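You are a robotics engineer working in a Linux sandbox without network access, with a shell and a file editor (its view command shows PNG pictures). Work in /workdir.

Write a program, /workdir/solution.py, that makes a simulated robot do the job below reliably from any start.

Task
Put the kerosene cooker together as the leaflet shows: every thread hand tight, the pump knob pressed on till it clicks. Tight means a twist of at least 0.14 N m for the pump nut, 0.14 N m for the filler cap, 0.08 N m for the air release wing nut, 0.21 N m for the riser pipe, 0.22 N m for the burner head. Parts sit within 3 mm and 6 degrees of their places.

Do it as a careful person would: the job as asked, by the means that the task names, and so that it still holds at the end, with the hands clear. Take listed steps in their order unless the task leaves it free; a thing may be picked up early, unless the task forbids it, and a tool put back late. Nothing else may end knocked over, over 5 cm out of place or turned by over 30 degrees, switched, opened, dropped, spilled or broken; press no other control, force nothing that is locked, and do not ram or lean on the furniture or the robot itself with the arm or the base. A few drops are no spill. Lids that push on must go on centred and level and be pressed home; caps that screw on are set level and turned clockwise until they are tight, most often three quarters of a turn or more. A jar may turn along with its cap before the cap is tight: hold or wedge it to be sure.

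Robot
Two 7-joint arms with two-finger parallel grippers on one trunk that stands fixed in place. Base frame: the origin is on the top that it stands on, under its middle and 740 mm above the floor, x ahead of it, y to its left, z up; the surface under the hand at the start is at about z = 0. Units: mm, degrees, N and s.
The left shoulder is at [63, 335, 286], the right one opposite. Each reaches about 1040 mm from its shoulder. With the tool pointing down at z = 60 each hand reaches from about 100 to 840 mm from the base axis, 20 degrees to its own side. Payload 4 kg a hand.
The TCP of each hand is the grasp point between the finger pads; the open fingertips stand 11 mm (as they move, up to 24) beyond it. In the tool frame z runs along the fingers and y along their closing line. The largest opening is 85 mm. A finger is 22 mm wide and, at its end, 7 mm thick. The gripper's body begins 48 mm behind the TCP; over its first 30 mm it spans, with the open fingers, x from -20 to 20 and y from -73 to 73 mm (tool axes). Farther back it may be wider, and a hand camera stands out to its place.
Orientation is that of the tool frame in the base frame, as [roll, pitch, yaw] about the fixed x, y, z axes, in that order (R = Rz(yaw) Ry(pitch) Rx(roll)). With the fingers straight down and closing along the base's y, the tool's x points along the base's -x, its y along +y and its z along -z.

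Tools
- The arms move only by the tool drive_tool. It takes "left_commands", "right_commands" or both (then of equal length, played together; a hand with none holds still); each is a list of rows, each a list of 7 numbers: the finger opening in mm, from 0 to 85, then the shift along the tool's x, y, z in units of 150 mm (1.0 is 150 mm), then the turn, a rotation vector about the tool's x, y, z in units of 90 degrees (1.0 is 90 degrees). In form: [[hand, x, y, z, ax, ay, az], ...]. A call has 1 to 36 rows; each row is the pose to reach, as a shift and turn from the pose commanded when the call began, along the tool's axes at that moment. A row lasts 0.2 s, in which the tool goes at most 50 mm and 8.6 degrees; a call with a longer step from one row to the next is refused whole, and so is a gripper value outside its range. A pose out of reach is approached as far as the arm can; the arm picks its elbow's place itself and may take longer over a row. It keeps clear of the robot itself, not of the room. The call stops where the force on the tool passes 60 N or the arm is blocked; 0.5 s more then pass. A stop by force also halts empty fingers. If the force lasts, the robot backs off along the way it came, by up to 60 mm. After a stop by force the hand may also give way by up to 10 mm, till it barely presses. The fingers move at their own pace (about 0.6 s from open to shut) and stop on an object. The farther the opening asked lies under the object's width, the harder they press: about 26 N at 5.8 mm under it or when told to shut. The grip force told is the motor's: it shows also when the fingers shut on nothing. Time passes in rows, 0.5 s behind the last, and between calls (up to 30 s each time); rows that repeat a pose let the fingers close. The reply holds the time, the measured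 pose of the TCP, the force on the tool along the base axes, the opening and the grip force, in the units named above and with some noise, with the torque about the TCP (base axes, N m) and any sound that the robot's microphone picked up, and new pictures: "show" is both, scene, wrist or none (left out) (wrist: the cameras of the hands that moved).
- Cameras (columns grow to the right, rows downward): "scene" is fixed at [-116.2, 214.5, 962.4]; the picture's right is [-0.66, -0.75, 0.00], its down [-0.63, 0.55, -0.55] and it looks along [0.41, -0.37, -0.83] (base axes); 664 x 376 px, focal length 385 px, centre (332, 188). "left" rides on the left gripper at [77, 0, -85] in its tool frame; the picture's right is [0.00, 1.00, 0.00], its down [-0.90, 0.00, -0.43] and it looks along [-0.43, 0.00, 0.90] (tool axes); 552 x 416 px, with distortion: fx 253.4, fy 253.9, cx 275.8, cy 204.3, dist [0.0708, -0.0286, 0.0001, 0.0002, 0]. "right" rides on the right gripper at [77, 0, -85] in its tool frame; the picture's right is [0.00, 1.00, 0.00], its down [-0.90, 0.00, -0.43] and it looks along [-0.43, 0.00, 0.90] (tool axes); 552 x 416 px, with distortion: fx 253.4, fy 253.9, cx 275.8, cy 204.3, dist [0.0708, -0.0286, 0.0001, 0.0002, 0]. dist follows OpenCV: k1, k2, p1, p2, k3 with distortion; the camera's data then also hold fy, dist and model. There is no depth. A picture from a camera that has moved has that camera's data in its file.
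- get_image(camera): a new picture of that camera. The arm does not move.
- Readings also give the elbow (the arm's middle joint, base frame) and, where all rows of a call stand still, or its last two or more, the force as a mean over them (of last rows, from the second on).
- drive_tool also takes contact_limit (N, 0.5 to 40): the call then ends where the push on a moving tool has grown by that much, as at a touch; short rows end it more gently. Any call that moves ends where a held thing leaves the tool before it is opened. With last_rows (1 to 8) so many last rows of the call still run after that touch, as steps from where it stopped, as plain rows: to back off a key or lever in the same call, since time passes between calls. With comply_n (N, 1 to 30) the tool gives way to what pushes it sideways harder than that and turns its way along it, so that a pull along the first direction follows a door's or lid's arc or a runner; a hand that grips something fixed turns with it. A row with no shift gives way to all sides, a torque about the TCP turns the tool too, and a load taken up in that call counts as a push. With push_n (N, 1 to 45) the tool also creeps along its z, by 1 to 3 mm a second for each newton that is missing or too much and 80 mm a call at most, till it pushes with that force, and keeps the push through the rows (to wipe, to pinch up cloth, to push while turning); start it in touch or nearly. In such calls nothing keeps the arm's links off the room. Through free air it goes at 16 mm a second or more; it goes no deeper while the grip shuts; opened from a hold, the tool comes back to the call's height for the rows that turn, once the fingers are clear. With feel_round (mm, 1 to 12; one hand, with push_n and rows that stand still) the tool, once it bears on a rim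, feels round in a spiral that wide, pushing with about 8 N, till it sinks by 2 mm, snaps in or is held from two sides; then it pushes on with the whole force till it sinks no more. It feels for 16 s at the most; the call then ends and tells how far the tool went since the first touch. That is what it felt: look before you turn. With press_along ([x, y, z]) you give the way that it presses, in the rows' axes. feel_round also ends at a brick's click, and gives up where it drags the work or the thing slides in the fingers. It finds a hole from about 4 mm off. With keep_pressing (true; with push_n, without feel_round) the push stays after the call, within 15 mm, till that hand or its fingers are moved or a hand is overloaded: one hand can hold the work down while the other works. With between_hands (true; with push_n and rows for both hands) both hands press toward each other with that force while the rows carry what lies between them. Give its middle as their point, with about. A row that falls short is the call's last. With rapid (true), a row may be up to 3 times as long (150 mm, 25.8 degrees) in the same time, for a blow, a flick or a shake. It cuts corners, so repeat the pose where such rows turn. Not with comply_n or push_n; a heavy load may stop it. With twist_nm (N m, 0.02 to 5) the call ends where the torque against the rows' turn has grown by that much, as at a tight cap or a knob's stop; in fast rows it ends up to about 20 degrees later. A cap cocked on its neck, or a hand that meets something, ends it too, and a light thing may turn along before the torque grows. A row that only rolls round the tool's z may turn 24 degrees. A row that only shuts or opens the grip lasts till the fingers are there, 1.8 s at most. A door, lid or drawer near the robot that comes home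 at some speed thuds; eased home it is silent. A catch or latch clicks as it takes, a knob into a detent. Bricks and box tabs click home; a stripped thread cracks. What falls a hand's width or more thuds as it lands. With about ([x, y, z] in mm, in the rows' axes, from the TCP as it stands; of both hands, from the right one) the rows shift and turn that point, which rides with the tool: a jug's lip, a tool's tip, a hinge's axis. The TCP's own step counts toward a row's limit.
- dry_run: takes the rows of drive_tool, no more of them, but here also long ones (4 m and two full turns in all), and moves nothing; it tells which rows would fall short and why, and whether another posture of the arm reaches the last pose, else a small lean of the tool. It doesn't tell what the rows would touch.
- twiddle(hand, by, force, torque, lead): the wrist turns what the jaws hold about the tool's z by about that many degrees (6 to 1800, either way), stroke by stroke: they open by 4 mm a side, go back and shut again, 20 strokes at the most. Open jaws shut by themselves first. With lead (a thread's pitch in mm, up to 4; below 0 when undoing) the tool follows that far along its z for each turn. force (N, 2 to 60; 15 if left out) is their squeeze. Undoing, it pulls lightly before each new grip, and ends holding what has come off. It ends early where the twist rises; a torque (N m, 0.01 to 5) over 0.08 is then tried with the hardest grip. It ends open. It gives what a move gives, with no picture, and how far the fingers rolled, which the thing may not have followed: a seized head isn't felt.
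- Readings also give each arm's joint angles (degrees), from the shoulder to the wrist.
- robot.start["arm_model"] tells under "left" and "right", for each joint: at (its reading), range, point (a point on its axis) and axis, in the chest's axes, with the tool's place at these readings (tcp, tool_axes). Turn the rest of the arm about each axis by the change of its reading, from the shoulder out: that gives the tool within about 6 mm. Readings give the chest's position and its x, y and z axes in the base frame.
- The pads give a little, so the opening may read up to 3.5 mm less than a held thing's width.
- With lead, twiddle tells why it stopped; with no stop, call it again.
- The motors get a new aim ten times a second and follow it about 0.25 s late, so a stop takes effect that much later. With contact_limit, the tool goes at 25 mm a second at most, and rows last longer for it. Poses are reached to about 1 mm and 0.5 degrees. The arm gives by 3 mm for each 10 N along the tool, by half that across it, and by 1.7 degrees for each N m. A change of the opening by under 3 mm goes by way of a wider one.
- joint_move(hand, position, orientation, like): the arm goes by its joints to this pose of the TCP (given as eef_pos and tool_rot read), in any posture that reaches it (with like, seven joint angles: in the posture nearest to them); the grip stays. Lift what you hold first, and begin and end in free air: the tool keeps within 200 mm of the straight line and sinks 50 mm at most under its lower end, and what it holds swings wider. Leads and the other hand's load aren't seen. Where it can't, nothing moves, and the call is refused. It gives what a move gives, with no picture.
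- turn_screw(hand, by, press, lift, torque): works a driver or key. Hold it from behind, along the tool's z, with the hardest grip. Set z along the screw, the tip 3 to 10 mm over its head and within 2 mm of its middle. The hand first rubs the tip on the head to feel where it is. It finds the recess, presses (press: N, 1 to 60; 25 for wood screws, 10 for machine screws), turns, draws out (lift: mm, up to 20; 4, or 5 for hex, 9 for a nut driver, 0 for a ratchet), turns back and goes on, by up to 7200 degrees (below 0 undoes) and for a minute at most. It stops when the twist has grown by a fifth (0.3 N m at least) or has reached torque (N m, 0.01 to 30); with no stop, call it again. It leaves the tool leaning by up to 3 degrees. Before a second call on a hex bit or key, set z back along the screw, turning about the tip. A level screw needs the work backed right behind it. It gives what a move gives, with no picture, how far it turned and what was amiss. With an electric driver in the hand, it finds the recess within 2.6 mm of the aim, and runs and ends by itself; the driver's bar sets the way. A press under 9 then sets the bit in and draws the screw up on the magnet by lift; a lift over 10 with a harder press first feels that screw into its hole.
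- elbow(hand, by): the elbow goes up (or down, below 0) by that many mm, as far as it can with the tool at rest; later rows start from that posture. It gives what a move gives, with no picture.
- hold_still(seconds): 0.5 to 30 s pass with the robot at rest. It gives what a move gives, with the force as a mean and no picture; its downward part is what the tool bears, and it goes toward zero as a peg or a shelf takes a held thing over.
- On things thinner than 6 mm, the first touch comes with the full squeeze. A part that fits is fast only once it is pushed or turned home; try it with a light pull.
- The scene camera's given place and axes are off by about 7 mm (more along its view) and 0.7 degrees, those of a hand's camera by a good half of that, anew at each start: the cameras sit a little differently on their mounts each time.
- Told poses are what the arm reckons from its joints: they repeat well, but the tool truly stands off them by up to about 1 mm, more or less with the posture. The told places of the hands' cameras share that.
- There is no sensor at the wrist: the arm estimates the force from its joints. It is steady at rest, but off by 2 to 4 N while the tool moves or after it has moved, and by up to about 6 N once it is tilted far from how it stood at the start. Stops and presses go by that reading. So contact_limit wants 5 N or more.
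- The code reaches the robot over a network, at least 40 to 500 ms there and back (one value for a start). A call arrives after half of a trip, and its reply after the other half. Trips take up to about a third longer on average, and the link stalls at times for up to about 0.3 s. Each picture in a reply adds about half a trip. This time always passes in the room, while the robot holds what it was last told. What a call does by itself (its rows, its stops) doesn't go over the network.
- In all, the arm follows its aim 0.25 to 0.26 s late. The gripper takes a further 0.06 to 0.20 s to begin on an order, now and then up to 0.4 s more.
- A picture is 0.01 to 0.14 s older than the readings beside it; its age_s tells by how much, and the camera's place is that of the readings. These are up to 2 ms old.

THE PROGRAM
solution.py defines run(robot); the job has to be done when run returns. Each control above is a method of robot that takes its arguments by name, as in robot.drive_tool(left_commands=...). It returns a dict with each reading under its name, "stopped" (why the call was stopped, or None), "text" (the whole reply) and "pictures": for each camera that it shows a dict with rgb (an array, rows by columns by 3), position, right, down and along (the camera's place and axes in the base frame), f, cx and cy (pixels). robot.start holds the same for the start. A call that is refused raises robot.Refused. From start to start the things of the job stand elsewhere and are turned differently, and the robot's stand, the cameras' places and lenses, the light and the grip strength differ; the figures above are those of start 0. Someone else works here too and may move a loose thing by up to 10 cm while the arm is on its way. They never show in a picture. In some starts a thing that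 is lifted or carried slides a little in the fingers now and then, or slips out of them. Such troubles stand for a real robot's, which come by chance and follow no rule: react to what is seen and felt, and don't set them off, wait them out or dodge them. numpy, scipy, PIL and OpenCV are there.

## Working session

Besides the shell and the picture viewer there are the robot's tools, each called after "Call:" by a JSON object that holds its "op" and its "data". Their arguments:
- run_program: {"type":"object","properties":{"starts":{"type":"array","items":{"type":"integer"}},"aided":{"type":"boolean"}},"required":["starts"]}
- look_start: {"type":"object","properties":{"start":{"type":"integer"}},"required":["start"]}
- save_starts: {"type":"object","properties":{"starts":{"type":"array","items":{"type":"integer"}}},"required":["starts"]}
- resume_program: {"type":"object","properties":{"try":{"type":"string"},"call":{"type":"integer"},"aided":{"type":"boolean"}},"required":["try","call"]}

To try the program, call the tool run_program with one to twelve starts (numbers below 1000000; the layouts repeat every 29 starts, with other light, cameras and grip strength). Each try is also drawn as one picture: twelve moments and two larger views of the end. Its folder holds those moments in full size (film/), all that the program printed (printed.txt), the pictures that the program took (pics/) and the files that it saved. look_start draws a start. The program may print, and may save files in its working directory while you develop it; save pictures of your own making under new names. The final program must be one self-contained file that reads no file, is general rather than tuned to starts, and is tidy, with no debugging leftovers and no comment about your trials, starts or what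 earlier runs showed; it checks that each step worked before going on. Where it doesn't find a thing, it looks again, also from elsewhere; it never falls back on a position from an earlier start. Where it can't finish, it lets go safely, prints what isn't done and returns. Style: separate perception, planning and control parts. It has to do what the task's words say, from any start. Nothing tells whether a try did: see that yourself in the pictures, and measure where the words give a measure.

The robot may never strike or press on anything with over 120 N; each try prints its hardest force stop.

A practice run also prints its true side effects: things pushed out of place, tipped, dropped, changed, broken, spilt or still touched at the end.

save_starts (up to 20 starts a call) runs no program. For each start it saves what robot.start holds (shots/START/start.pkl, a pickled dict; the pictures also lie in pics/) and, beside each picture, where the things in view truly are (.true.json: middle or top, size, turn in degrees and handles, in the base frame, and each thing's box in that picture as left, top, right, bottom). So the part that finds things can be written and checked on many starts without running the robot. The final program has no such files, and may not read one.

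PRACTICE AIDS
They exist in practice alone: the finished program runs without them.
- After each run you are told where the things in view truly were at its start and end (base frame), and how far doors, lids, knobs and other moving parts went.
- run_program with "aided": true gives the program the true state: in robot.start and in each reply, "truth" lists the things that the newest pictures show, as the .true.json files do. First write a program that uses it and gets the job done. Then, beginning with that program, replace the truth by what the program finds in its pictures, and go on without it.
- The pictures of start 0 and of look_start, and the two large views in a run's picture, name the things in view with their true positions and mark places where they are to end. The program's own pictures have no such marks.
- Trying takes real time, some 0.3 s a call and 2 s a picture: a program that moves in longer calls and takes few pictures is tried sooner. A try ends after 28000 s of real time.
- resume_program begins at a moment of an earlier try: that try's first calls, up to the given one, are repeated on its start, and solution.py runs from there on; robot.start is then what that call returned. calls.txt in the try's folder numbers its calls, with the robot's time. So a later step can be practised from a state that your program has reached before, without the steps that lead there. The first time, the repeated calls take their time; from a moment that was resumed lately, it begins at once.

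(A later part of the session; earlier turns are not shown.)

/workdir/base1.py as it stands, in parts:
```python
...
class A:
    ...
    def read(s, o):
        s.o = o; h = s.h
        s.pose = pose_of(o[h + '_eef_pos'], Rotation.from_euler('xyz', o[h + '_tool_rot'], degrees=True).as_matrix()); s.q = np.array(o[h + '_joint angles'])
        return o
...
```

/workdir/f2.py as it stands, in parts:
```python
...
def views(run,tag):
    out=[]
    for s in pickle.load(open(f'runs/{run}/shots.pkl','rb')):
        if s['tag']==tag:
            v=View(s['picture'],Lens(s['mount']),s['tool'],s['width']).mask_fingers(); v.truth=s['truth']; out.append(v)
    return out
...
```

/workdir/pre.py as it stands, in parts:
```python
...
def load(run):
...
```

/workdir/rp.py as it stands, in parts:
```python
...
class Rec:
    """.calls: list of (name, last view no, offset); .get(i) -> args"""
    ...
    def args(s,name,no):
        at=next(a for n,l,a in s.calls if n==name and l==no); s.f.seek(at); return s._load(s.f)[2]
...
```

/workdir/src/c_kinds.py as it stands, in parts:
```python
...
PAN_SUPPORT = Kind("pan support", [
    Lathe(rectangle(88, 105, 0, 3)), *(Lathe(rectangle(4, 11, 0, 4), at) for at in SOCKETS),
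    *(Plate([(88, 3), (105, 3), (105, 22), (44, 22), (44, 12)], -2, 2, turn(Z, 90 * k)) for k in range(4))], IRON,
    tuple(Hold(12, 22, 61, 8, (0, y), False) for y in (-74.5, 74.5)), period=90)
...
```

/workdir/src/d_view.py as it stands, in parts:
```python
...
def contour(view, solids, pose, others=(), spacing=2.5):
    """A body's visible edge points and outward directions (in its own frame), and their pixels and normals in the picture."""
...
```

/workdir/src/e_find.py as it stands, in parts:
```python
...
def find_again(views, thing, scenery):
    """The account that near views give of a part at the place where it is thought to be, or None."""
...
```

```bash
cd /workdir; cat src/m_bench.py
```

```text
# =============================================================================
# Control: getting about, and keeping track of where things are
# =============================================================================

class Bench:
    """Both arms in their room."""

    AHEAD = np.array([400.0, 0.0, 0.0])     # where the search for the work begins

    def __init__(self, robot):
        self.arms = [Arm(robot, side) for side in ("left", "right")]
        self.room = Room([arm.linkage.foot for arm in self.arms])
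        self.cameras, self.tank, self.fitted, self.mirages = [], None, {}, []

    def arm_of(self, linkage):
        return next(arm for arm in self.arms if arm.linkage is linkage)

    def partner(self, arm):
        return next(other for other in self.arms if other is not arm)

    def route(self, arm, goal):
        return plan_route(self.room, arm.linkage, arm.posture, goal, arm.opening, arm.cargo, self.partner(arm).outline)

    def park(self, arm, busy):
        """Move an arm aside if that brings it clearly farther from some points."""
        def crowding(joints):
            return np.sum(np.maximum(0, 1 - cdist(skeleton(arm.linkage, joints)[0][14:], busy).min(1) / 330) ** 2)

        arm.lift_elbow()
        outward, now = np.sign(arm.linkage.foot[1]), crowding(arm.joints)
        poses = [hand_down(arm.linkage.foot + out * bearing(outward * side) + CRUISE * Z, outward * side)
                 for out in (300, 420) for side in range(-45, 106, 15)]
        goals = [goal for goal in (posture(arm.linkage, pose) for pose in poses) if goal and self.is_free(arm, goal)
                 and crowding(goal.joints) < 0.7 * now - 0.1]
        for goal in sorted(goals, key=lambda goal: crowding(goal.joints) + abs(goal.joints[0] - arm.joints[0]) / 300)[:6]:
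            route = self.route(arm, goal)
            if not route.blocked and route.trespass < 10:
                return arm.follow(route)

    def travel(self, arm, pose, daring=True):
        """Bring a tool to a pose, with the other arm out of the way; only a daring move may graze what no picture showed."""
        goal = posture(arm.linkage, pose)
        if goal is None:
            raise Setback(f"the {arm.side} arm can't reach the place")
        arm.lift_elbow()
        way = np.linspace(arm.joints, goal.joints, 5)
        self.park(self.partner(arm), np.concatenate([skeleton(arm.linkage, joints)[0][14:] for joints in way]))
        route = self.route(arm, goal)
        if route.blocked or route.trespass > 10 and not daring:
            raise Setback(f"the {arm.side} arm has no free way")
        arm.follow(route)

    def is_free(self, arm, goal):
        """Whether a posture is known to be clear of everything but the other arm, which can make way."""
        column = beads([self.partner(arm).linkage.foot, self.partner(arm).linkage.foot + 600 * Z])
        return (self.room.trespass(carry(goal.pose, hand_points(85.0)) - 10 * Z) == 0 and self.room.clearance(goal.pose, 85.0) > 15
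                and robot_gap(arm.linkage, goal.joints, 85.0, column) > 10)

    def look(self, arm):
        view = arm.look().mask_fingers()
        self.room.carve(view)
        self.room.refresh()
        return view

    def view_from(self, arm, pose):
        """A picture from a pose, or None if the hand can't get there safely."""
        goal = posture(arm.linkage, pose)
        if goal is None or not self.is_free(arm, goal):
            return None
        try:
            self.travel(arm, pose, daring=False)
            if arm.opening < 85:
                arm.grip(85)
            return self.look(arm)
        except Setback:
            return None

    def explore(self, coverage, middle, radius, count, thorough=False):
        """Take up to so many pictures of the table around a point, each from where it adds most."""
        views = []
        for _ in range(count):
            for linkage, pose in coverage.ranked(middle, radius, thorough):
                view = self.view_from(self.arm_of(linkage), pose)
                if view:
                    coverage.add(view, linkage)
                    views.append(view)
                    break
            else:
                break
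        return views

    def first_views(self, arm):
        """Look around on the spot, and learn from the pictures how the camera sits and how it sees the table."""
        roll, views = turn(Z, -60 * np.sign(arm.joints[6] * arm.linkage.signs[6])), []
        for opening in (85, 45, 12):
            arm.drive(straight_line(arm.aim, arm.aim @ roll, 1) if views else [], opening)
            views.append(arm.look())
        calibrate_on_pads(views)
        arm.lens.learn_table([view.mask_fingers() for view in views])
        for view in views:
            self.room.carve(view)
        self.room.refresh()
        self.cameras.append((arm.linkage, views[0]))
        return views

    def views_around(self, point, height, arms=None):
        """Pictures of a point from up to three sides, each taken only when it is asked for."""
        def effort(arm):
            return abs(flat_distance(arm.linkage.foot, point) - 450) + 0.4 * flat_distance(arm.aim[:3, 3], point)

        sides = []
        for arm, rise in itertools.product(arms or sorted(self.arms, key=effort), (0, 90)):
            out = (point - arm.linkage.foot) * [1, 1, 0]
            stand = arm.linkage.foot + unit(out) * np.clip(np.linalg.norm(out), 260, 640) + (height + rise) * Z
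            rolls = sorted((-120, 0, 120), key=lambda roll: abs(roll + arm.joints[6] * arm.linkage.signs[6]))
            for side in heading(out) + np.array(rolls) if flat_distance(stand, point) < 130 else ():
                view = all(abs(wrapped(side - other)) > 65 for other in sides) and self.view_from(arm, hand_down(stand, side))
                if view:
                    sides.append(side)
                    yield view

    def tank_views(self, arm):
        """Look at the tank from all around, and correct the camera's mount by it."""
        views = list(self.views_around(self.tank.middle, 175, [arm]))
        if len(views) > 1:
            self.tank.pose = calibrate_on_tank(views, self.tank.pose, self.room.apart_from(self.tank))
        return views

    def survey(self):
        """Find the tank and everything that belongs to it."""
        views = [view for arm in self.arms for view in self.first_views(arm)]
        coverage = Coverage(self.room, self.cameras, views)
        for radius in (450, 600, 800):
            views += self.explore(coverage, self.AHEAD, radius, 5)
            self.tank = find_large(views, Chart(views, self.AHEAD, radius + 150, 5.0), TANK, [])
            if self.tank and self.tank.quality > LIKELY:
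                break
        else:
            raise Impasse("the tank is nowhere to be seen")
        self.room.add(self.tank)
        views += self.explore(coverage, self.tank.middle, 600, 12)
        self.list_large(views, (BOARD, RACK, PAN_SUPPORT), self.tank.middle, 750)
        for arm in self.arms:
            views += self.tank_views(arm)
        self.list_large(views, (BOARD, RACK, PAN_SUPPORT), self.tank.middle, 750)
        self.list_small(views, SMALL_PARTS, self.tank.middle, 630)
        for thing in sorted(self.loose(*SMALL_PARTS), key=lambda thing: -thing.quality):
            self.settle(views, thing.kind, self.tank.middle, 630)

    def loose(self, *kinds):
        return [thing for thing in self.room.things if thing.kind in kinds and thing not in self.fitted]

    def list_large(self, views, kinds, middle, radius):
        """Find some large things anew around a point, and the rods with their holder."""
        chart = Chart(views, middle, radius, 5.0)
        for kind in kinds:
            stale = self.loose(kind) + [rod for rod in self.loose(*RODS) if kind is RACK and tilt_of(rod.pose) < 30]
            scenery = [thing for thing in self.room.things if thing not in stale]
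            found = find_large(views, chart, kind, scenery)
            if found and found.quality > np.clip(0.8 * max((thing.quality for thing in stale), default=0), DOUBTFUL, LIKELY):
                self.room.remove(*stale)
                self.room.add(found, *(find_rods(views, found, scenery + [found]) if kind is RACK else ()))

    def list_small(self, views, kinds, middle, radius):
        """Find some small parts anew around a point."""
        self.room.remove(*self.loose(*kinds))
        for thing in find_small(views, Chart(views, middle, radius), kinds, self.room.things, self.room.open_ground(), self.mirages):
            self.room.add(thing, *stand_under(thing, self.room.things))

    def likeliest_loose(self, kind):
        return max(self.loose(kind), key=lambda thing: thing.quality, default=None)

    def replace(self, thing, seen):
        """Put a new account of a part in the place of the old; without one, the old was a mirage."""
        self.room.remove(thing)
        if seen:
            self.room.add(seen, *stand_under(seen, self.room.things))
        else:
            self.mirages.append(thing)
        return seen

    def scrutinise(self, thing):
        """Look at a doubtful part from near by; tell it if it proves real."""
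        views, seen = (), thing
        for view in self.views_around(thing.middle, 130):
            views += (view,)
            seen = find_again(views, thing, self.room.apart_from(thing))
            if seen.quality > SURE and seen.is_level or len(views) > 1 and not 0.2 < seen.quality < SURE:
                break
        return self.replace(thing, Thing(seen.kind, seen.pose, seen.quality, seen.edges, views) if credible(seen) else None)

    def settle(self, views, kind, middle, radius):
        """The small part that was listed from some pictures; if a near look refutes it, the next best takes its place."""
        for _ in range(3):
            thing = self.likeliest_loose(kind)
            if not thing or thing.quality > SURE and thing.is_level or self.scrutinise(thing):
                return self.likeliest_loose(kind)
            self.list_small(views, [kind], middle, radius)
        return None

    def recognise(self, views, kind, middle, radius):
        """The part of a kind that pictures around a point show, or None."""
        if kind in SMALL_PARTS:
            self.list_small(views, [kind], middle, radius)
            return self.settle(views, kind, middle, radius)
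        self.list_large(views, [RACK if kind in RODS else kind], middle, radius + RACK.radius)
        lying = kind in RODS and find_lying_rod(views, Chart(views, middle, radius + kind.radius), kind, self.room.things)
        if lying and lying.quality > LIKELY:
            self.room.remove(*(rod for rod in self.loose(kind) if overlap(rod, lying) and tilt_of(rod.pose) > 30))
            self.room.add(lying)
            return lying
        found = self.likeliest_loose(kind)
        return found if found and credible(found) and flat_distance(found.middle, middle) < radius + kind.radius else None

    def search(self, kind, spot=None):
        """Look for a part around the spot where it was lost, if there is one, and then all over the table."""
        coverage, views, stages = Coverage(self.room, self.cameras, []), [], [(self.tank.middle, 650, 12), (self.tank.middle, 800, 8)]
        if spot is not None:
            views, stages = list(itertools.islice(self.views_around(spot, 210), 2)), [(spot, 150, 0), (spot, 330, 5), *stages]
        for middle, radius, count in stages:
            views += self.explore(coverage, middle, radius, count, thorough=True)
            found = views and self.recognise(views, kind, middle, radius)
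            if found:
                return found
        raise Impasse(f"the {kind.name} is nowhere to be seen")

    def confirm(self, arm, thing):
        """The part as it shows from a hand that is closing in on it."""
        seen = self.replace(thing, follow_up(self.look(arm), thing, self.room.apart_from(thing)))
        if not seen:
            raise Setback("it isn't where it was seen", thing.middle)
        return seen

    def count_as_fitted(self, thing):
        self.fitted[thing] = inverse(self.tank.pose) @ thing.pose
        self.room.remove(thing)
        self.room.add(thing)

    def sight_cooker(self, view, in_front):
        """Bring the pose of the tank and of all that is on it up to date."""
        found = find_cooker(view, self.tank.pose, [(thing.kind, place) for thing, place in self.fitted.items()], in_front)
        if found.quality < DOUBTFUL:
            raise Setback("the cooker can't be made out")
        self.tank.pose = found.pose
        for thing, place in self.fitted.items():
            thing.pose = found.pose @ place
        self.room.refresh()
```

```bash
cd /workdir; cat src/n_job.py
```

```text
# =============================================================================
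# Control: putting the cooker together
# =============================================================================

SQUEEZE = 8.0           # how far under a part's width the fingers are told to shut
FIRM_TWIST = 0.3        # N m: more than any thread needs, and less than turns the tank along
PECKS = (0, 1.8, -1.8, 3.6, -3.6)   # where along the pads to try a part that lands on a rim
ATTEMPTS = 10


class Job:
    def __init__(self, robot):
        self.bench = Bench(robot)
        self.planner = Planner(self.bench.room, [arm.linkage for arm in self.bench.arms])
        self.arm, self.goal = self.bench.arms[0], self.bench.arms[0].aim    # the arm that worked last, and where it was sent

    def carry_out(self, step):
        """Fetch the part for a step and mount it; after a setback, find it again and start over."""
        lost, staged, self.planner.shunned = None, False, []
        for _ in range(ATTEMPTS):
            try:
                self.put_back(self.arm)
                thing, lost = self.locate(step, lost), None
                if not step.needs_force and self.is_seated(thing, step):
                    return self.bench.count_as_fitted(thing)
                plan = self.take(thing, step, staged)
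                if plan.spot is None:
                    return self.mount(self.arm, step)
                self.set_down(self.arm, plan.spot)
                staged = True
            except Setback as setback:
                print(f"{step.kind.name}: {setback}")
                self.planner.shunned.append((self.arm.linkage, self.goal))
                lost, staged = lost if setback.spot is None else setback.spot, False
        raise Impasse(f"the {step.kind.name} could not be mounted")

    def approach(self, arm, pose):
        self.arm, self.goal = arm, pose
        self.bench.travel(arm, pose)

    def locate(self, step, lost):
        """Find the part for a step; one that was lost at a spot over its seat may have dropped onto that."""
        if lost is None:
            return self.bench.likeliest_loose(step.kind) or self.bench.search(step.kind)
        if max(flat_distance(point, self.seat_of(step)[:3, 3]) for point in (lost, self.arm.aim[:3, 3])) < 50 + step.kind.radius:
            self.back_off(self.arm, step.kind.holds[0].width + SEAT_GAP)
            seen = self.inspect_seat(self.arm, step)
            if seen.quality > LIKELY or credible(seen) and not step.thread:
                self.bench.room.add(seen)
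                return seen
        return self.bench.search(step.kind, lost)

    def plan(self, thing, step, staged):
        """How to take a part; one that was set down for a better grip shouldn't be set down the same way again."""
        for most_tilt in [tilt_of(thing.pose) - 45] * staged + [tilt_of(thing.pose) + 10]:
            plan = self.planner.choose(thing, step, self.bench.tank.pose, most_tilt, self.arm.linkage)
            if plan:
                return plan
        self.bench.room.remove(thing)
        raise Setback("there is no way to take it", thing.middle)

    def take(self, thing, step, staged):
        """Close in on a part, looking at it on the way, and lift it; tell the plan."""
        for allowed in (6, 6, 9, 12):
            plan = self.plan(thing, step, staged)
            arm, part = self.bench.arm_of(plan.linkage), plan.part
            self.approach(arm, self.planner.stand_off(arm.linkage, part @ plan.grip.pose).pose)
            arm.grip(plan.grip.hold.width + PICK_GAP)
            for nearer in (False, True):
                if nearer:
                    arm.glide(part @ plan.grip.pose @ shift(z=-45))
                thing = self.bench.confirm(arm, thing)
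                part = turned_like(thing.kind, thing.pose, plan.part)
                if pose_gap(part, plan.part, thing.kind.radius) > allowed:
                    break
            else:
                self.lift(arm, thing, part, plan.grip)
                return plan
        raise Setback("the pictures of it don't agree")

    def lift(self, arm, thing, part, grip):
        tool, opening = part @ grip.pose, arm.opening
        arrived = not arm.probe(tool, 10, pace=5) or pose_gap(arm.pose, tool, 0) < 2
        if arrived:
            arm.grip(grip.hold.width - SQUEEZE)
        if not arrived or not arm.holds(grip.hold) or arm.width > grip.hold.width + 2.5:
            arm.grip(opening)
            arm.glide(tool @ shift(z=-60))
            self.bench.replace(thing, None)
            raise Setback("the fingers didn't close on it" if arrived else "the hand met something on the way to it", thing.middle)
        held = inverse(arm.pose) @ part
        arm.load = Load(thing.kind, grip, shift(*(held - inverse(grip.pose))[:3, 3] * [1, 0, 1]) @ inverse(grip.pose), part)
        self.bench.room.remove(thing)
        arm.glide((raised(arm.linkage, tool, self.planner.lift_needed(thing.kind, part)) or self.planner.stand_off(arm.linkage, tool)).pose, 20)

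    def check_hold(self, arm):
        """Look at the part in a hand, which may have slid; tell the view."""
        view = arm.look().mask_fingers()
        seen = find_in_hand(view, arm.load.kind, arm.load.held, self.bench.room.things)
        if seen.quality > DOUBTFUL:
            arm.load.held = seen.pose
        return view

    def back_off(self, arm, opening):
        """Let go, and draw the hand back."""
        arm.load = None
        if arm.opening < opening:
            arm.grip(opening)
        if posture(arm.linkage, arm.aim @ shift(z=-45)):
            arm.glide(arm.aim @ shift(z=-45), 15)

    def lower(self, arm, height, give, offsets=(0,)):
        """Lower the held part until it rests within `give` of a height, trying it at some offsets along the pads."""
        start, aside = arm.aim, unit(np.cross(arm.aim[:3, 1], Z))

        def excess():
            return (arm.pose @ arm.load.held)[2, 3] - height

        for offset in offsets:
            if offset:
                arm.glide(shift(z=start[2, 3] - arm.aim[2, 3]) @ arm.aim, 8)
                arm.glide(shift(*offset * aside) @ start)
            if arm.probe(shift(z=-excess() - 6) @ arm.aim, 6) and excess() <= give:
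                return True
        return False

    def set_down(self, arm, spot):
        """Stand the held part on the table, or a rod in its hole."""
        load, in_hole = arm.load, arm.load.kind in RODS and tilt_of(spot) < 30
        self.approach(arm, shift(z=45) @ spot @ inverse(load.held))
        self.check_hold(arm)
        arm.glide(shift(z=38 if in_hole else 8) @ spot @ inverse(load.held))
        self.lower(arm, spot[2, 3], 15, PECKS if in_hole else (0,))
        self.bench.room.add(Thing(load.kind, spot))
        self.back_off(arm, load.grip.hold.width + SEAT_GAP)

    def put_back(self, arm):
        """Return what a failed attempt has left in a hand, turning the hand as it was when it took it."""
        load = arm.load
        if load:
            spot = pose_of(load.origin[:3, 3], (load.origin @ load.grip.pose @ load.held)[:3, :3])
            lowest = [carry(pose, load.kind.hull)[:, 2].min() for pose in (load.origin, spot)]
            self.set_down(arm, shift(z=lowest[0] - lowest[1]) @ spot)

    def mount(self, arm, step):
        opening = arm.load.grip.hold.width + SEAT_GAP
        spin, sweep = self.insert(arm, step)
        screwing = step.thread and Screwing(arm, step, spin, sweep)
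        if screwing:
            screwing.tighten()
        elif step.needs_force:
            self.click_home(arm)
        self.back_off(arm, opening)
        above, opening, seen = arm.aim, arm.opening, self.inspect_seat(arm, step)
        seated = self.is_seated(seen, step)
        if screwing and seen.quality > LIKELY and not seated:
            self.approach(arm, above)
            arm.grip(opening)
            screwing.undo()
        if not step.needs_force and not (credible(seen) and seated):
            raise Setback("it doesn't sit in its place", seen.middle)
        self.bench.count_as_fitted(seen if seen.quality > LIKELY and seated else Thing(step.kind, self.seat_of(step) @ turn(Z, spin)))

    def align(self, arm, step):
        """Bring the held part to just above what it goes onto; tell its turn there and the sweep of a stroke."""
        load, tank = arm.load, self.bench.tank

        def tool(height):
            return tank.pose @ shift(*step.at, step.entry + height) @ turn(Z, spin) @ inverse(load.held)

        for _ in range(4):
            slid = pose_gap(inverse(load.held), load.grip.pose, 30) > 3
            cost, spin, sweep = self.planner.seating(arm.linkage, Grip(load.grip.hold, inverse(load.held), 1) if slid else load.grip, step, tank.pose)
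            if cost == math.inf:
                raise Setback("this grip can't seat it")
            self.approach(arm, tool(HOVER))
            for height, lower, allowed in ((HOVER, 7, 6), (7, 2.5, 2.5)):
                view = self.check_hold(arm)
                self.bench.sight_cooker(view, [(load.kind.solids, view.tool @ load.held)])
                if pose_gap(arm.aim, tool(height), 20) > allowed:
                    break
                arm.glide(tool(lower), 8)
            else:
                return spin, sweep
        raise Setback("it can't be lined up")

    def insert(self, arm, step):
        """Lower the held part until it rests on its seat or thread; tell its turn and the sweep of a stroke."""
        for by_feel in (False, False, True, True):
            spin, sweep = self.align(arm, step)
            start = arm.aim
            if self.lower(arm, step.seat, step.give, (0,) if by_feel else PECKS):
                return spin, sweep
            if by_feel:
                arm.feel_round()
                if self.lower(arm, step.seat, step.give):
                    return spin, sweep
            arm.glide(shift(z=start[2, 3] - arm.aim[2, 3] + 10) @ arm.aim, 8)
        raise Setback("it doesn't go on")

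    def click_home(self, arm):
        for force in (18, 30):
            arm.probe(shift(z=-16) @ arm.aim, force)
            if any("snap" in sound for sound in arm.sounds[-4:]):
                return
        arm.glide(shift(z=30) @ arm.aim, 8)
        raise Setback("it doesn't click")

    def seat_of(self, step):
        return self.bench.tank.pose @ step.place

    def is_seated(self, thing, step):
        return np.linalg.norm((thing.pose - self.seat_of(step))[:3, 3]) < 2.5 and tilt_of(thing.pose) < 5

    def inspect_seat(self, arm, step):
        """The part as it sits on the cooker; while there is doubt, look at it from other sides too."""
        room, views = self.bench.room, []
        seen = expected = Thing(step.kind, self.seat_of(step), 0.0)
        at_hand = [arm.look().mask_fingers()] if flat_distance(arm.aim[:3, 3], expected.middle) < 130 else []
        room.add(expected)
        try:
            for view in itertools.chain(at_hand, self.bench.views_around(expected.middle, step.seat + step.kind.height + 70)):
                views.append(view)
                self.bench.sight_cooker(view, [expected.body])
                seen = find_on_cooker(views, step.kind, self.seat_of(step), room.apart_from(expected))
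                if seen.quality > LIKELY and self.is_seated(seen, step):
                    break
        finally:
            room.remove(expected)
        return seen

    def stand_clear(self):
        """Put down what a hand still holds, and take both hands away from the work."""
        for arm in self.bench.arms:
            try:
                self.put_back(arm)
                if self.bench.tank:
                    self.bench.park(arm, beads([self.bench.tank.middle, self.bench.tank.middle + 500 * Z]))
            except Setback as setback:
                print(f"while standing clear: {setback}")


class Screwing:
    """Turns a part that rests on its thread, stroke by stroke."""

    def __init__(self, arm, step, spin, sweep):
        self.arm, self.step, self.load, self.hold = arm, step, arm.load, arm.load.grip.hold
        self.first, self.last, self.angle, self.turned = spin, spin - sweep, spin, 0.0
        self.frame = shift(*(arm.aim @ arm.load.held)[:3, 3]) @ turn(Z, heading((arm.aim @ arm.load.held)[:3, 0]) - spin)
        self.grip = inverse(arm.load.held)
        self.needed = 360 * step.thread.travel / step.thread.pitch

    def sunk(self, turned):
        return shift(z=-np.clip(turned, 0, self.needed) * self.step.thread.pitch / 360) @ self.frame

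    def stroke(self, end, limit=FIRM_TWIST):
        """Turn the part until an angle or a twist is reached, and let go of it; tell whether it resisted."""
        arm, turned = self.arm, self.turned + self.angle - end
        poses = arc(shift(z=-0.5) @ self.sunk(turned), self.grip, self.angle, end, gently=turned > self.needed - 120)
        stopped = arm.drive(poses + poses[-1:], twist_nm=limit)
        if stopped:
            middle = (self.angle + end) / 2
            end = middle + heading((inverse(self.frame @ turn(Z, middle)) @ arm.aim @ inverse(self.grip))[:3, 0])
        self.turned, self.angle, twist = self.turned + self.angle - end, end, arm.twist
        arm.load = None
        arm.grip(turning_width(self.step.kind, self.hold) + SEAT_GAP)
        return stopped or twist - arm.twist > FIRM_TWIST

    def take_hold(self, start):
        """Turn the open hand back to an angle, or as far as a flat part allows, and close it again."""
        arm, period = self.arm, self.step.kind.period
        if not self.hold.is_round:
            start = self.angle + period * int((start - self.angle) / period + 0.03 * np.sign(start - self.angle))
        self.grip, self.frame[2, 3] = self.load.grip.pose, self.step.seat + self.step.thread.travel
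        poses = arc(self.sunk(self.turned), self.grip, self.angle, start)
        stopped = arm.drive(straight_line(arm.aim, poses[0], 10) + poses[1:], self.hold.width - SQUEEZE)
        self.angle, self.load.held = start, inverse(self.grip)
        if stopped or not arm.holds(self.hold):
            raise Setback("the fingers lost it between two strokes", self.frame[:3, 3])
        arm.load = self.load

    def tighten(self):
        """Go on until the part has twice met resistance at the end of its thread, or the pads have long been slipping on it."""
        at_end = in_a_row = 0
        while self.turned < self.needed + 720:
            slipping = self.hold.is_round and self.turned > self.needed + 90
            end = max(self.last, self.angle - 40) if in_a_row else self.last
            resisted = self.stroke(end, self.step.thread.tight + 0.05 if slipping else FIRM_TWIST)
            at_end += resisted and self.turned > 0.85 * self.needed
            in_a_row = (in_a_row + 1) * resisted
            if 2 in (at_end, in_a_row):
                return None if self.turned > 0.6 * self.needed else self.undo()
            self.take_hold(self.first)
        if self.comes_off():
            raise Setback("the thread didn't catch")

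    def comes_off(self):
        """Pull lightly at the part; if it stays, let go of it."""
        arm, start = self.arm, self.arm.aim
        if not arm.probe(shift(z=self.step.entry + 10 - (start @ self.load.held)[2, 3]) @ start, 7):
            return True
        arm.load = None
        arm.drive([start], self.hold.width + SEAT_GAP)
        return False

    def undo(self):
        """Unscrew a part that has jammed, and lift it off."""
        self.turned = min(self.turned, self.needed)
        for _ in range(2 + int((self.turned + 100) / (self.first - self.last))):
            self.take_hold(self.last)
            self.stroke(self.first, 2 * FIRM_TWIST)
        self.take_hold(self.angle)
        if self.comes_off():
            raise Setback("it jammed on the thread")
        raise Impasse(f"the {self.step.kind.name} neither goes home nor comes off")


def run(robot):
    job, steps = Job(robot), list(STEPS)
    try:
        job.bench.survey()
        while steps:
            job.carry_out(steps[0])
            print(f"{steps.pop(0).kind.name}: done")
    except (Setback, Impasse) as trouble:
        print(f"Stopped: {trouble}. Not done: {', '.join(step.kind.name for step in steps)}.")
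    job.stand_clear()
```

```bash
cd /workdir; cat trace.py; cat rp.py; ls runs/020_start16; tail -40 runs/020_start16/log.txt
```

```text
# ---- dev tracing (not part of the final program) ----
import pickle as _pk, time as _time, traceback as _tb, io as _io, os as _os, resource as _res
_G = globals(); _LOG = open('log.txt', 'w'); _S = dict(t=0.0, calls=0, truth=None, kind=None, views=0); _REC = open('rec.pkl', 'wb')
np.set_printoptions(precision=1, suppress=True, linewidth=220)
def _log(*a): print('%6.1f #%d' % (_S['t'], _S['calls']), *a, file=_LOG, flush=True)
class _P(_pk.Pickler):
    def persistent_id(s, o):
        if isinstance(o, Kind): return ('kind', o.name)
        if isinstance(o, type) and _G.get(o.__name__) is o and o.__module__ == __name__: return ('class', o.__name__)
        if isinstance(o, View) and hasattr(o, 'no'): return ('view', o.no, o.lens.mount.tolist(), None if o.lens.table is None else o.lens.table.tolist())
        if o is _S.get('robot'): return ('robot',)
def _rec(*o): _P(_REC).dump(o); _REC.flush()
def _th(t): return 'None' if t is None else f'{t.kind.name[-9:]} q{t.quality:.2f} n{t.edges} {t.middle} t{tilt_of(t.pose):.1f}'
def _true(name=None):
    return [(t['centre'], t['tilt']) + ((t['yaw'],) if 'tank' in t['name'] else ()) for t in _S['truth'] or [] if t['name'] == (name or _S['kind'])] if _S['truth'] else ''
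def _wrap(owner, name, after=None, before=None):
    f = owner[name] if isinstance(owner, dict) else getattr(owner, name)
    def g(*a, **k):
        if before: before(*a, **k)
        t0 = _time.process_time(); r = f(*a, **k); _S['cpu'] = _time.process_time() - t0
        if after: after(r, *a, **k)
        return r
    owner.__setitem__(name, g) if isinstance(owner, dict) else setattr(owner, name, g)
def _noted(r, arm, reply):
    _S['t'] = reply['time_s']
    if reply.get('truth'): _S['truth'] = reply['truth']
    if reply.get('heard'): _log('HEARD', reply['heard'])
    if reply.get('stopped') and 'as much as was asked' not in reply['stopped'] and 'torque grew' not in reply['stopped']: _log('STOPPED', arm.side, reply['stopped'][:140], arm.pose[:3, 3], reply[arm.side + '_ft_force'])
    if arm.fell_short and _S.get('control') != 'elbow': _log('SHORT', [v for k, v in reply.items() if 'out of reach' in k], arm.joints)
    arm.force = reply[arm.side + '_ft_force']; _S['tw'] = _S.get('tw', [0])[-3:] + [arm.twist]
_wrap(Arm, 'note', _noted)
class _Abort(BaseException): pass
def _count(arm, control, **k):
    if _S['t'] > _CFG.get('time', 2200) or _os.path.exists('/workdir/STOP') or _S.get('setbacks', 0) > _CFG.get('setbacks', 12): raise _Abort()
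    _S['calls'] += 1; _S['control'] = control
_wrap(Arm, 'call', before=_count)
def _looked(v, arm):
    v.no = _S['views']; _S['views'] += 1; p = arm.reply['pictures'][arm.side]
    _rec('view', v.no, arm.side, {**p, 'rgb': cv2.imencode('.png', np.asarray(p['rgb']))[1].tobytes()}, v.tool, v.width, arm.reply.get('truth'), _S['t'])
_wrap(Arm, 'look', _looked)
_init = Setback.__init__
def _sb(s, m, spot=None): _init(s, m, spot); _S['setbacks'] = _S.get('setbacks', 0) + (not any(f.name == 'view_from' for f in _tb.extract_stack())); _log('SETBACK', m, spot, '<'.join(f.name for f in _tb.extract_stack()[-2::-1] if f.name != 'g').split('<carry_out')[0][:50])
Setback.__init__ = _sb
_wrap(Arm, 'follow', lambda r, arm, route: _log('  went', arm.side, arm.aim[:3, 3], len(route.postures), 'tres', route.trespass, arm.joints.round()))
_wrap(Arm, 'probe', lambda r, arm, pose, force, **k: _log('  probe', force, r, 'left %.1f' % pose_gap(arm.pose, pose, 0), 'part', (arm.pose @ arm.load.held)[:3, 3] if arm.load else '', arm.force))
_wrap(Arm, 'feel_round', lambda r, arm: _log('  felt', arm.pose[:3, 3], arm.reply['text'][-200:].replace('\n', ' ') if 0 else {k: v for k, v in arm.reply.items() if not k.startswith(('left_', 'right_', 'chest', 'text', 'pictures', 'truth', 'time'))}))
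def _recorded(name, show):
    def after(r, *a, **k): _log(' ', name, 'v%d' % (_S['views'] - 1), show(r, *a), '%.1fs' % _S['cpu'])
    _wrap(_G, name, after, lambda *a, **k: _rec('call', name, a, k))
_recorded('find_again', lambda r, views, thing, *a: f'{_th(r)} moved {r.middle - thing.middle if r else 0} {_true()}')
_recorded('find_in_hand', lambda r, view, kind, held, *a: f'q{r.quality:.2f} n{r.edges} d{(r.pose - held)[:3, 3]} r{rotation_vector(r.pose @ inverse(held))} at {carry(view.tool @ r.pose, kind.middle)} {_true()}')
_recorded('find_cooker', lambda r, view, tank, *a: f'q{r.quality:.2f} n{r.edges} d{(r.pose - tank)[:3, 3]} at {r.pose[:3, 3]} {heading(r.pose[:3, 0]):.1f} {_true("cooker tank")}')
_recorded('find_on_cooker', lambda r, view, kind, seat, *a: f'{_th(r)} d{(r.pose - seat)[:3, 3]} {_true()}')
_wrap(_G, 'find_large', lambda r, *a: _log('  large', _th(r), '%.1fs' % _S['cpu']))
_wrap(_G, 'find_lying_rod', lambda r, *a: _log('  lying', _th(r), '%.1fs' % _S['cpu']))
_wrap(_G, 'find_rods', lambda r, *a: _log('  rods', [_th(t) for t in r]))
_wrap(_G, 'find_small', lambda r, *a: _log('  small %.1fs' % _S['cpu'], *('\n      ' + _th(t) for t in r)))
_wrap(Planner, 'choose', lambda p, pl, *a: _log('  plan', p and ('LR'[pl.linkages.index(p.linkage)], round(p.cost, 1), 'lean %.0f' % tilt_of(p.grip.pose @ turn(X, 180)), None if p.spot is None else (p.spot[:3, 3], round(tilt_of(p.spot)))), '%.1fs' % _S['cpu']))
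_wrap(Job, 'lift', lambda r, job, arm, *a: _log('  lifted', arm.width, arm.squeeze, arm.load.held[:3, 3]))
_wrap(Screwing, 'stroke', lambda r, s, *a: _log('  stroke %.0f/%.0f' % (s.turned, s.needed), 'RESISTED' if r else '', 'twist %.2f' % (_S['tw'][-2] - _S['tw'][-1]), s.arm.pose[:3, 3], s.arm.joints[[2, 6]]))
_wrap(Bench, 'search', before=lambda b, kind, spot=None: _log('SEARCH', kind.name, spot))
_wrap(Bench, 'scrutinise', lambda r, b, t: _log('  scrutiny', _th(t), '->', _th(r), r and len(r.views), _true(t.kind.name)))
_wrap(_G, 'follow_up', lambda r, view, t, *a: _log('  followed', _th(r), r and len(r.views)))
def _drop(job, arm, step):
    k = str(STEPS.index(step)); how = _CFG.get('drop', {}).pop(k, None)
    if how is None: return
    tank = job.bench.tank.middle; p = arm.aim[:3, 3]; goal = p + (tank - p) * [1, 1, 0] * how[0]; goal[2] = how[1]
    job.bench.travel(arm, pose_of(goal, arm.aim[:3, :3])); w = arm.opening; load, arm.load = arm.load, None; _log('  FORCED DROP', arm.aim[:3, 3])
    arm.drive([arm.aim] * 2, load.grip.hold.width + 12); arm.load = load; arm.grip(w)
_wrap(Job, 'insert', before=_drop)
def _step(job, step):
    _S['kind'] = step.kind.name; _log('==', step.kind.name, 'cpu %.0f' % _time.process_time(), 'mem %d' % (_res.getrusage(_res.RUSAGE_SELF).ru_maxrss // 1024), _time.strftime('%H:%M:%S'))
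    b = _io.BytesIO(); keep = [(a.reply, a.sounds) for a in job.bench.arms]
    for a in job.bench.arms: a.reply = None
    _P(b).dump(job); _rec('state', STEPS.index(step), _S['calls'], b.getvalue())
    for a, (r, s) in zip(job.bench.arms, keep): a.reply = r
_wrap(Job, 'carry_out', before=_step)
import json as _js
_ALL = _js.load(open('/workdir/devcfg.json')); _CFG = {**_ALL.get('all', {}), **_ALL.get(_os.getcwd().split('start')[-1], {})}
ATTEMPTS = _CFG.get('attempts', ATTEMPTS)
def _yaw(arm):
    arm.drive([arm.aim], show='wrist'); return [(t['name'][-5:], t['yaw'], t['foot_top_z']) for t in _S['truth'] or [] if t['name'] in (_S['kind'], 'cooker tank', 'riser pipe')]
def _measure(r, s):
    if not _CFG.get('measure') or not s.hold.is_round or abs(s.grip[2, 2]) < 0.999: return
    arm = s.arm; s.take_hold(s.first); arm.load = None; arm.grip(s.hold.width + 7); _log('  MEASURE', _yaw(arm), heading(arm.pose[:3, 0]))
    for tq in (s.step.thread.tight, s.step.thread.tight + 0.1):
        rep = arm.call('twiddle', hand=arm.side, by=20, torque=tq, lead=1.5); arm.aim, arm.opening = arm.pose, arm.width
        _log('  MEASURE', tq, rep['stopped'], rep.get('fingers rolled'), rep.get('strokes'), 'hd %.0f' % heading(arm.pose[:3, 0]), arm.width, _yaw(arm))
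_wrap(Screwing, 'tighten', _measure)
class _U(_pk.Unpickler):
    def persistent_load(s, p):
        return {'kind': lambda: next(k for k in _G.values() if isinstance(k, Kind) and k.name == p[1]), 'class': lambda: _G[p[1]], 'robot': lambda: _S['robot'], 'view': lambda: _view(*p[1:])}[p[0]]()
    def find_class(s, m, n): return _G[n] if n in _G and isinstance(_G[n], type) and _G[n].__module__ == __name__ else super().find_class(m, n)
def _view(no, mount, table):
    _, _, side, p, tool, width, *_ = _S['old'][no]; lens = Lens(np.array(mount)); lens.table = None if table is None else np.float32(table)
    v = View({**p, 'rgb': cv2.imdecode(np.frombuffer(p['rgb'], np.uint8), 1)}, lens, tool, width).mask_fingers(); v.no = no; return v
def _resumed(robot, folder, index):
    f = open(f'/workdir/runs/{folder}/rec.pkl', 'rb'); _S['old'] = {}
    while True:
        r = _U(f).load()
        if r[0] == 'view': _S['old'][r[1]] = r; _rec(*r); _S['views'] = r[1] + 1
        if r[0] == 'state' and r[1] == index: break
    job = _U(_io.BytesIO(r[3])).load(); _S['calls'] = r[2]; del _S['old']
    for a in job.bench.arms: a.note(robot.start)
    return job
def _dev(robot):
    if 'resume' in _CFG: job = _resumed(robot, _CFG['resume'], _CFG['steps'][0])
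    else: job = Job(robot); job.bench.survey()
    for k in _CFG['steps']:
        try: job.carry_out(STEPS[k]); _log('DONE', STEPS[k].kind.name)
        except Impasse as e: _log('IMPASSE', e)
    job.stand_clear()
_run = run
def run(robot):
    _S['robot'] = robot; _log('pid', _os.getpid(), _os.getcwd(), _time.strftime('%H:%M:%S'))
    try: (_dev if 'steps' in _CFG else _run)(robot)
    except _Abort: _log('ABORT'); print('watchdog')
    except BaseException: _log(_tb.format_exc()); raise
    finally: _log('END cpu %.0f' % _time.process_time(), _time.strftime('%H:%M:%S'))
# replay loader for runs/*/rec.pkl
exec(open('pre.py').read())
class _U(pickle.Unpickler):
    def persistent_load(s,p):
        return {'kind':lambda:next(k for k in globals().values() if isinstance(k,Kind) and k.name==p[1]),'class':lambda:globals()[p[1]],'robot':lambda:None,'view':lambda:s.rec.view(*p[1:])}[p[0]]()
    def find_class(s,m,n): return globals()[n] if n in globals() and isinstance(globals()[n],type) and globals()[n].__module__==__name__ else super().find_class(m,n)
class Rec:
    """.calls: list of (name, last view no, offset); .get(i) -> args"""
    def __init__(s,run):
        s.f=open(f'runs/{run}/rec.pkl','rb'); s.raw={}; s.calls=[]; s.states={}; s.lazy=True; last=-1
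        while True:
            at=s.f.tell()
            try: r=s._load(s.f)
            except (EOFError,pickle.UnpicklingError): break
            if r[0]=='view': s.raw[r[1]]=r; last=r[1]
            elif r[0]=='call': s.calls.append((r[1],last,at))
            elif r[0]=='state': s.states[r[1]]=r
        s.lazy=False
    def _load(s,f): u=_U(f); u.rec=s; return u.load()
    def view(s,no,mount=None,table=None):
        if s.lazy: s.__dict__.setdefault('lens',{})[no]=(mount,table); return None
        _,_,side,p,tool,width,truth,t=s.raw[no]
        if mount is None: mount,table=s.lens[max([k for k in s.lens if s.raw[k][2]==side],key=lambda k:-abs(k-no))]
        lens=Lens(np.array(mount)); lens.table=None if table is None else np.float32(table)
        v=View({**p,'rgb':cv2.imdecode(np.frombuffer(p['rgb'],np.uint8),1)},lens,tool,width).mask_fingers(); v.no=no; v.truth=truth; v.side=side; v.t=t; return v
    def args(s,name,no):
        at=next(a for n,l,a in s.calls if n==name and l==no); s.f.seek(at); return s._load(s.f)[2]
    def nos(s,name): return [l for n,l,a in s.calls if n==name]
    def job(s,k):
        import io; return s._load(io.BytesIO(s.states[k][3]))
def true_near(v,kind,p):
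    c=[t for t in v.truth or [] if t['name']==kind.name]
    return min(c,key=lambda t:np.linalg.norm(np.array(t['centre'])-p),default=None)
def grid(ims,n):
    h=max(i.shape[0] for i in ims); w=max(i.shape[1] for i in ims); ims=[np.pad(i,((0,h-i.shape[0]),(0,w-i.shape[1]),(0,0))) for i in ims]
    ims+=[np.zeros_like(ims[0])]*(-len(ims)%n); return np.vstack([np.hstack(ims[k:k+n]) for k in range(0,len(ims),n)])
calls.txt
film
film.png
log.txt
pics
printed.txt
rec.pkl
solution.py
1687.9 #620 SETBACK the fingers didn't close on it [432.9 190.1  11.5] lift<take
1687.9 #620 SEARCH pan support [432.9 190.1  11.5]
1690.9 #621   went left [432.9 190.1 210. ] 1 tres 0.0 [  22.   18.    2.  104.   -1.   58. -119.]
1701.0 #624   went left [432.9 190.1 210. ] 1 tres 0.0 [ 20.  18.  -0. 104.   0.  58.  -0.]
1702.1 #625   large n support q0.71 n1859 [430.5 190.2  11. ] t0.0 1.0s
1702.1 #625   plan ('L', np.float64(2.0), 'lean 0', None) 0.3s
1713.2 #626   went left [425.9 264.5 147.2] 1 tres 0.0 [ 10.  21.  -1. 114.   0.  45. 166.]
1715.8 #628   find_again v137 n support q0.68 n1037 [430.5 190.1  11.3] t0.0 moved [ 0.  -0.   0.3] [([431.0, 190.0, 11.0], 0)] 0.1s
1715.8 #628   followed n support q0.71 n1037 [430.5 190.1  11.3] t0.0 1
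1718.8 #630   find_again v138 n support q0.64 n2118 [430.3 190.3  11.4] t0.0 moved [-0.1  0.2  0.1] [([431.0, 190.0, 11.0], 0)] 0.2s
1718.8 #630   followed n support q0.71 n2118 [430.3 190.3  11.4] t0.0 2
1722.3 #631   probe 10 False left 1.4 part  [-1.7, 0.9, -2.4]
1726.5 #634 SETBACK the fingers didn't close on it [430.3 190.3  11.4] lift<take
1726.5 #634 SEARCH pan support [430.3 190.3  11.4]
1730.0 #635   went left [430.3 190.3 210. ] 1 tres 0.0 [ 18.  18.  -3. 104.   1.  58. 119.]
1740.1 #638   went left [430.3 190.3 210. ] 1 tres 0.0 [ 22.  18.   2. 104.  -1.  58.   1.]
1741.2 #639   large n support q0.70 n1847 [429.2 192.8  11. ] t0.0 0.9s
1741.2 #639   plan ('L', np.float64(3.4), 'lean 0', None) 0.7s
1745.7 #640   went right [ 349.8 -252.4  335. ] 1 tres 0.0 [ 28.  -1.  13. 103.   0.  79.  -0.]
1747.4 #641   went left [433.5 118.4 147.2] 1 tres 0.0 [ 33.  27.   6. 104.  -4.  49. -30.]
1749.9 #643   find_again v141 n support q0.63 n1034 [429.2 192.7  11.4] t0.0 moved [ 0.1 -0.1  0.4] [([430.0, 192.0, 11.0], 0)] 0.1s
1749.9 #643   followed n support q0.70 n1034 [429.2 192.7  11.4] t0.0 1
1753.0 #645   find_again v142 n support q0.62 n2104 [429.6 192.4  12. ] t0.0 moved [ 0.4 -0.3  0.6] [([430.0, 192.0, 11.0], 0)] 0.2s
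1753.0 #645   followed n support q0.70 n2104 [429.6 192.4  12. ] t0.0 2
1756.2 #646   probe 10 False left 1.2 part  [-2.0, -0.1, -1.8]
1760.8 #649 SETBACK the fingers didn't close on it [429.6 192.4  12. ] lift<take
1760.8 #649 SEARCH pan support [429.6 192.4  12. ]
1763.8 #650   went left [429.6 192.4 210. ] 1 tres 0.0 [ 20.  18.  -0. 104.   0.  58.   0.]
1773.7 #653   went left [429.6 192.4 210. ] 1 tres 0.0 [  22.   18.    2.  105.   -0.   58. -119.]
1774.8 #654   large n support q0.70 n1868 [429.6 189.6  11. ] t0.0 1.0s
1774.8 #654   plan ('L', np.float64(3.8), 'lean 0', None) 0.8s
1787.6 #655   went left [504.  193.7 147.2] 1 tres 0.0 [17. 31. -0. 97.  0. 52. 70.]
1790.1 #657   find_again v145 n support q0.65 n1033 [429.5 189.   11.4] t0.0 moved [-0.1 -0.6  0.4] [([430.0, 189.0, 11.0], 0)] 0.1s
1790.1 #657   followed n support q0.70 n1033 [429.5 189.   11.4] t0.0 1
1793.1 #659   find_again v146 n support q0.62 n2118 [429.9 188.8  12.1] t0.0 moved [ 0.3 -0.2  0.6] [([430.0, 189.0, 11.0], 0)] 0.2s
1793.1 #659   followed n support q0.70 n2118 [429.9 188.8  12.1] t0.0 2
1796.4 #660   probe 10 False left 0.3 part  [-0.1, 0.4, -0.6]
1801.0 #663 SETBACK the fingers didn't close on it [429.9 188.8  12.1] lift<take
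1804.9 #664   went right [ 319.8 -480.   335. ] 1 tres 0.0 [-13.  -2.  17. 103.   0.  79.   0.]
1804.9 #664 END cpu 161 21:45:56
```

```bash
cd /workdir; tail -25 runs/020_start16/calls.txt | cut -c1-260; ls runs/020_start16/pics | tail -5; ls shots | head -40; python - <<'E'
import json,glob
for f in sorted(glob.glob('shots/0/pics/*.true.json'))[:1]:
    d=json.load(open(f))
    for t in (d if isinstance(d,list) else d.get('things',d)):
        if 'pan' in json.dumps(t): print(t)
E
```

```text
640 1745.7 s joint_move
641 1747.4 s drive_tool
642 1748.7 s drive_tool
643 1749.9 s drive_tool
644 1751.8 s drive_tool
645 1753.0 s drive_tool
646 1756.2 s drive_tool
647 1757.7 s drive_tool
648 1759.2 s drive_tool
649 1760.8 s drive_tool
650 1763.8 s joint_move
651 1765.2 s drive_tool
652 1766.2 s drive_tool
653 1773.7 s joint_move
654 1774.8 s drive_tool
655 1787.6 s joint_move
656 1789.0 s drive_tool
657 1790.1 s drive_tool
658 1792.0 s drive_tool
659 1793.1 s drive_tool
660 1796.4 s drive_tool
661 1797.9 s drive_tool
662 1799.7 s drive_tool
663 1801.0 s drive_tool
664 1804.9 s joint_move
713_left.png
716_left.json
716_left.png
718_left.json
718_left.png
0
1
10
11
12
13
14
15
16
17
18
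19
2
20
21
22
23
24
25
26
27
28
3
4
5
6
7
8
9
{'name': 'pan support', 'centre': [403.0, 151.0, 11.0], 'size': [210.0, 210.0, 22.0], 'yaw': -82.0, 'tilt': 0, 'foot_top_z': [0.0, 22.0], 'box': [327, -9, 534, 113]}
```

```bash
cd /workdir; cat pre.py; grep -n "def draw" -A14 *.py | head -40; cat > t1.py <<'E'
exec(open('rp.py').read())
R=Rec('020_start16')
a=R.args('find_again',146); views,thing,sc=a
v=views[-1]
seen=find_again(views,thing,sc)
im=np.clip(v.rgb,0,255).astype(np.uint8)
big=cv2.resize(im,None,fx=2.5,fy=2.5,interpolation=cv2.INTER_CUBIC)
b2=big.copy()
pts,_,px,_=contour(v,PAN_SUPPORT.solids,seen.pose)
for p in px: cv2.circle(b2,tuple(np.round((p+.5)*2.5-.5).astype(int)),1,(255,0,0),-1)
from PIL import Image
Image.fromarray(b2).save('t1.png')
E
python t1.py
```

```text
for _f in ['a_head','b_shapes','c_hand','c_kinds','d_view','e_calib','e_find','f_kin','g_room','i_route','j_survey','k_grasp','l_arm','m_bench','n_job']: exec(open(f'src/{_f}.py').read())
exec(open('dev.py').read())
np.set_printoptions(precision=2,suppress=True,linewidth=170)
def load(run):
    S=pickle.load(open(f'runs/{run}/shots.pkl','rb')); lenses={}; out=[]
    for s in S:
        p=dict(s['picture'])
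        if p['rgb'].ndim<3: p['rgb']=cv2.imdecode(p['rgb'],1)
        lens=lenses.setdefault(s['side'],Lens(s['mount']))
        v=View(p,lens,s['tool'],s['width']).mask_fingers(); v.tag=s['tag']; v.side=s['side']; v.truth=s['truth']; out.append(v)
    for h,l in lenses.items(): l.learn_table([v for v in out if v.side==h and v.tag=='first'] or [v for v in out if v.side==h])
    return out
def show_map(a,shape=Room.SHAPE,top=320):
    im=cv2.applyColorMap(np.clip(a.reshape(shape)/top*255,0,255).astype(np.uint8),cv2.COLORMAP_TURBO)
    return cv2.resize(im[::-1,::-1],None,fx=2,fy=2,interpolation=cv2.INTER_NEAREST)

KINDS={k.name:k for k in globals().copy().values() if isinstance(k,Kind)}; KINDS['cooker tank']=TANK
def truths(vs):
    T={}
    for v in vs:
        for t in v.truth or []:
            if t['name'] in KINDS: T[(t['name'],tuple(t['centre']))]=t
    return list(T.values())
def verdict(th,T):
    if th is None: return 'NONE'
    c=[t for t in T if KINDS[t['name']] is th.kind]
    if not c: return f'{th.kind.name[:9]} q{th.quality:.2f} ?'
    t=min(c,key=lambda t:flat_distance(t['centre'],th.middle)); d=np.linalg.norm(th.middle-t['centre']); dt=tilt_of(th.pose)-t['tilt']
    dy=wrapped(heading(th.pose[:3,0])-t['yaw']+(90 if th.kind is BOARD else 0),th.kind.period) if th.kind.period else 0
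    return f"{th.kind.name[-9:]} q{th.quality:.2f} d{d:.0f}"+(f' TILT{tilt_of(th.pose):.0f}/{t["tilt"]}' if t['tilt'] or abs(dt)>3 else '')+(f' yaw{dy:.0f}' if abs(dy)>1.5 else '')
def load_cal(r):
    al=load(r); sc,m=pickle.load(open(f'runs/{r}/large.pkl','rb'))
    for v in al: v.lens.mount=m[v.side]
    return al,[Thing(KINDS[n],p) for n,p in sc]
dev.py:5:def draw(view, bodies, centre=None, half=None, z=3, g=0.75, others=(), mask=False, text=None):
dev.py-6-    im=(255*(np.clip(view.rgb[:,:,::-1],0,255)/255.)**g).astype(np.uint8)
dev.py-7-    if mask: im[view.open==0,2]+=60
dev.py-8-    if centre is None: u0=np.zeros(2); size=(im.shape[1]*z,im.shape[0]*z)
dev.py-9-    else: u0=view.project(np.array(centre,float))-half; size=(2*half*z,2*half*z)
dev.py-10-    im=cv2.warpAffine(im,np.array([[z,0,-u0[0]*z],[0,z,-u0[1]*z]],float),(int(size[0]),int(size[1])),flags=cv2.INTER_CUBIC)
dev.py-11-    for solids,pose in bodies:
dev.py-12-        _,_,px,_=contour(view,solids,pose,others)
dev.py-13-        for p in (px-u0)*z: cv2.circle(im,(int(p[0]*16),int(p[1]*16)),12 if z>1.5 else 6,(255,0,255),-1,cv2.LINE_AA,4)
dev.py-14-    if text: cv2.putText(im,text,(3,12),0,0.45,(0,255,255),1)
dev.py-15-    return im
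dev.py-16-def fit_dims(scene, D, slack, sigmas=(3,2,2,1.5,1.2,1,.8,.8,.8), spacing=2.0, quiet=()):
dev.py-17-    """scene(dict)-> list of (view,solids,pose,others); slack: dict of free keys"""
dev.py-18-    keys=list(slack); x0=np.array([D[k] for k in keys],float); s=np.array([slack[k] for k in keys],float); x=x0+1e-3*np.random.RandomState(0).rand(len(keys))
dev.py-19-    def ev(x,steps=None):
```

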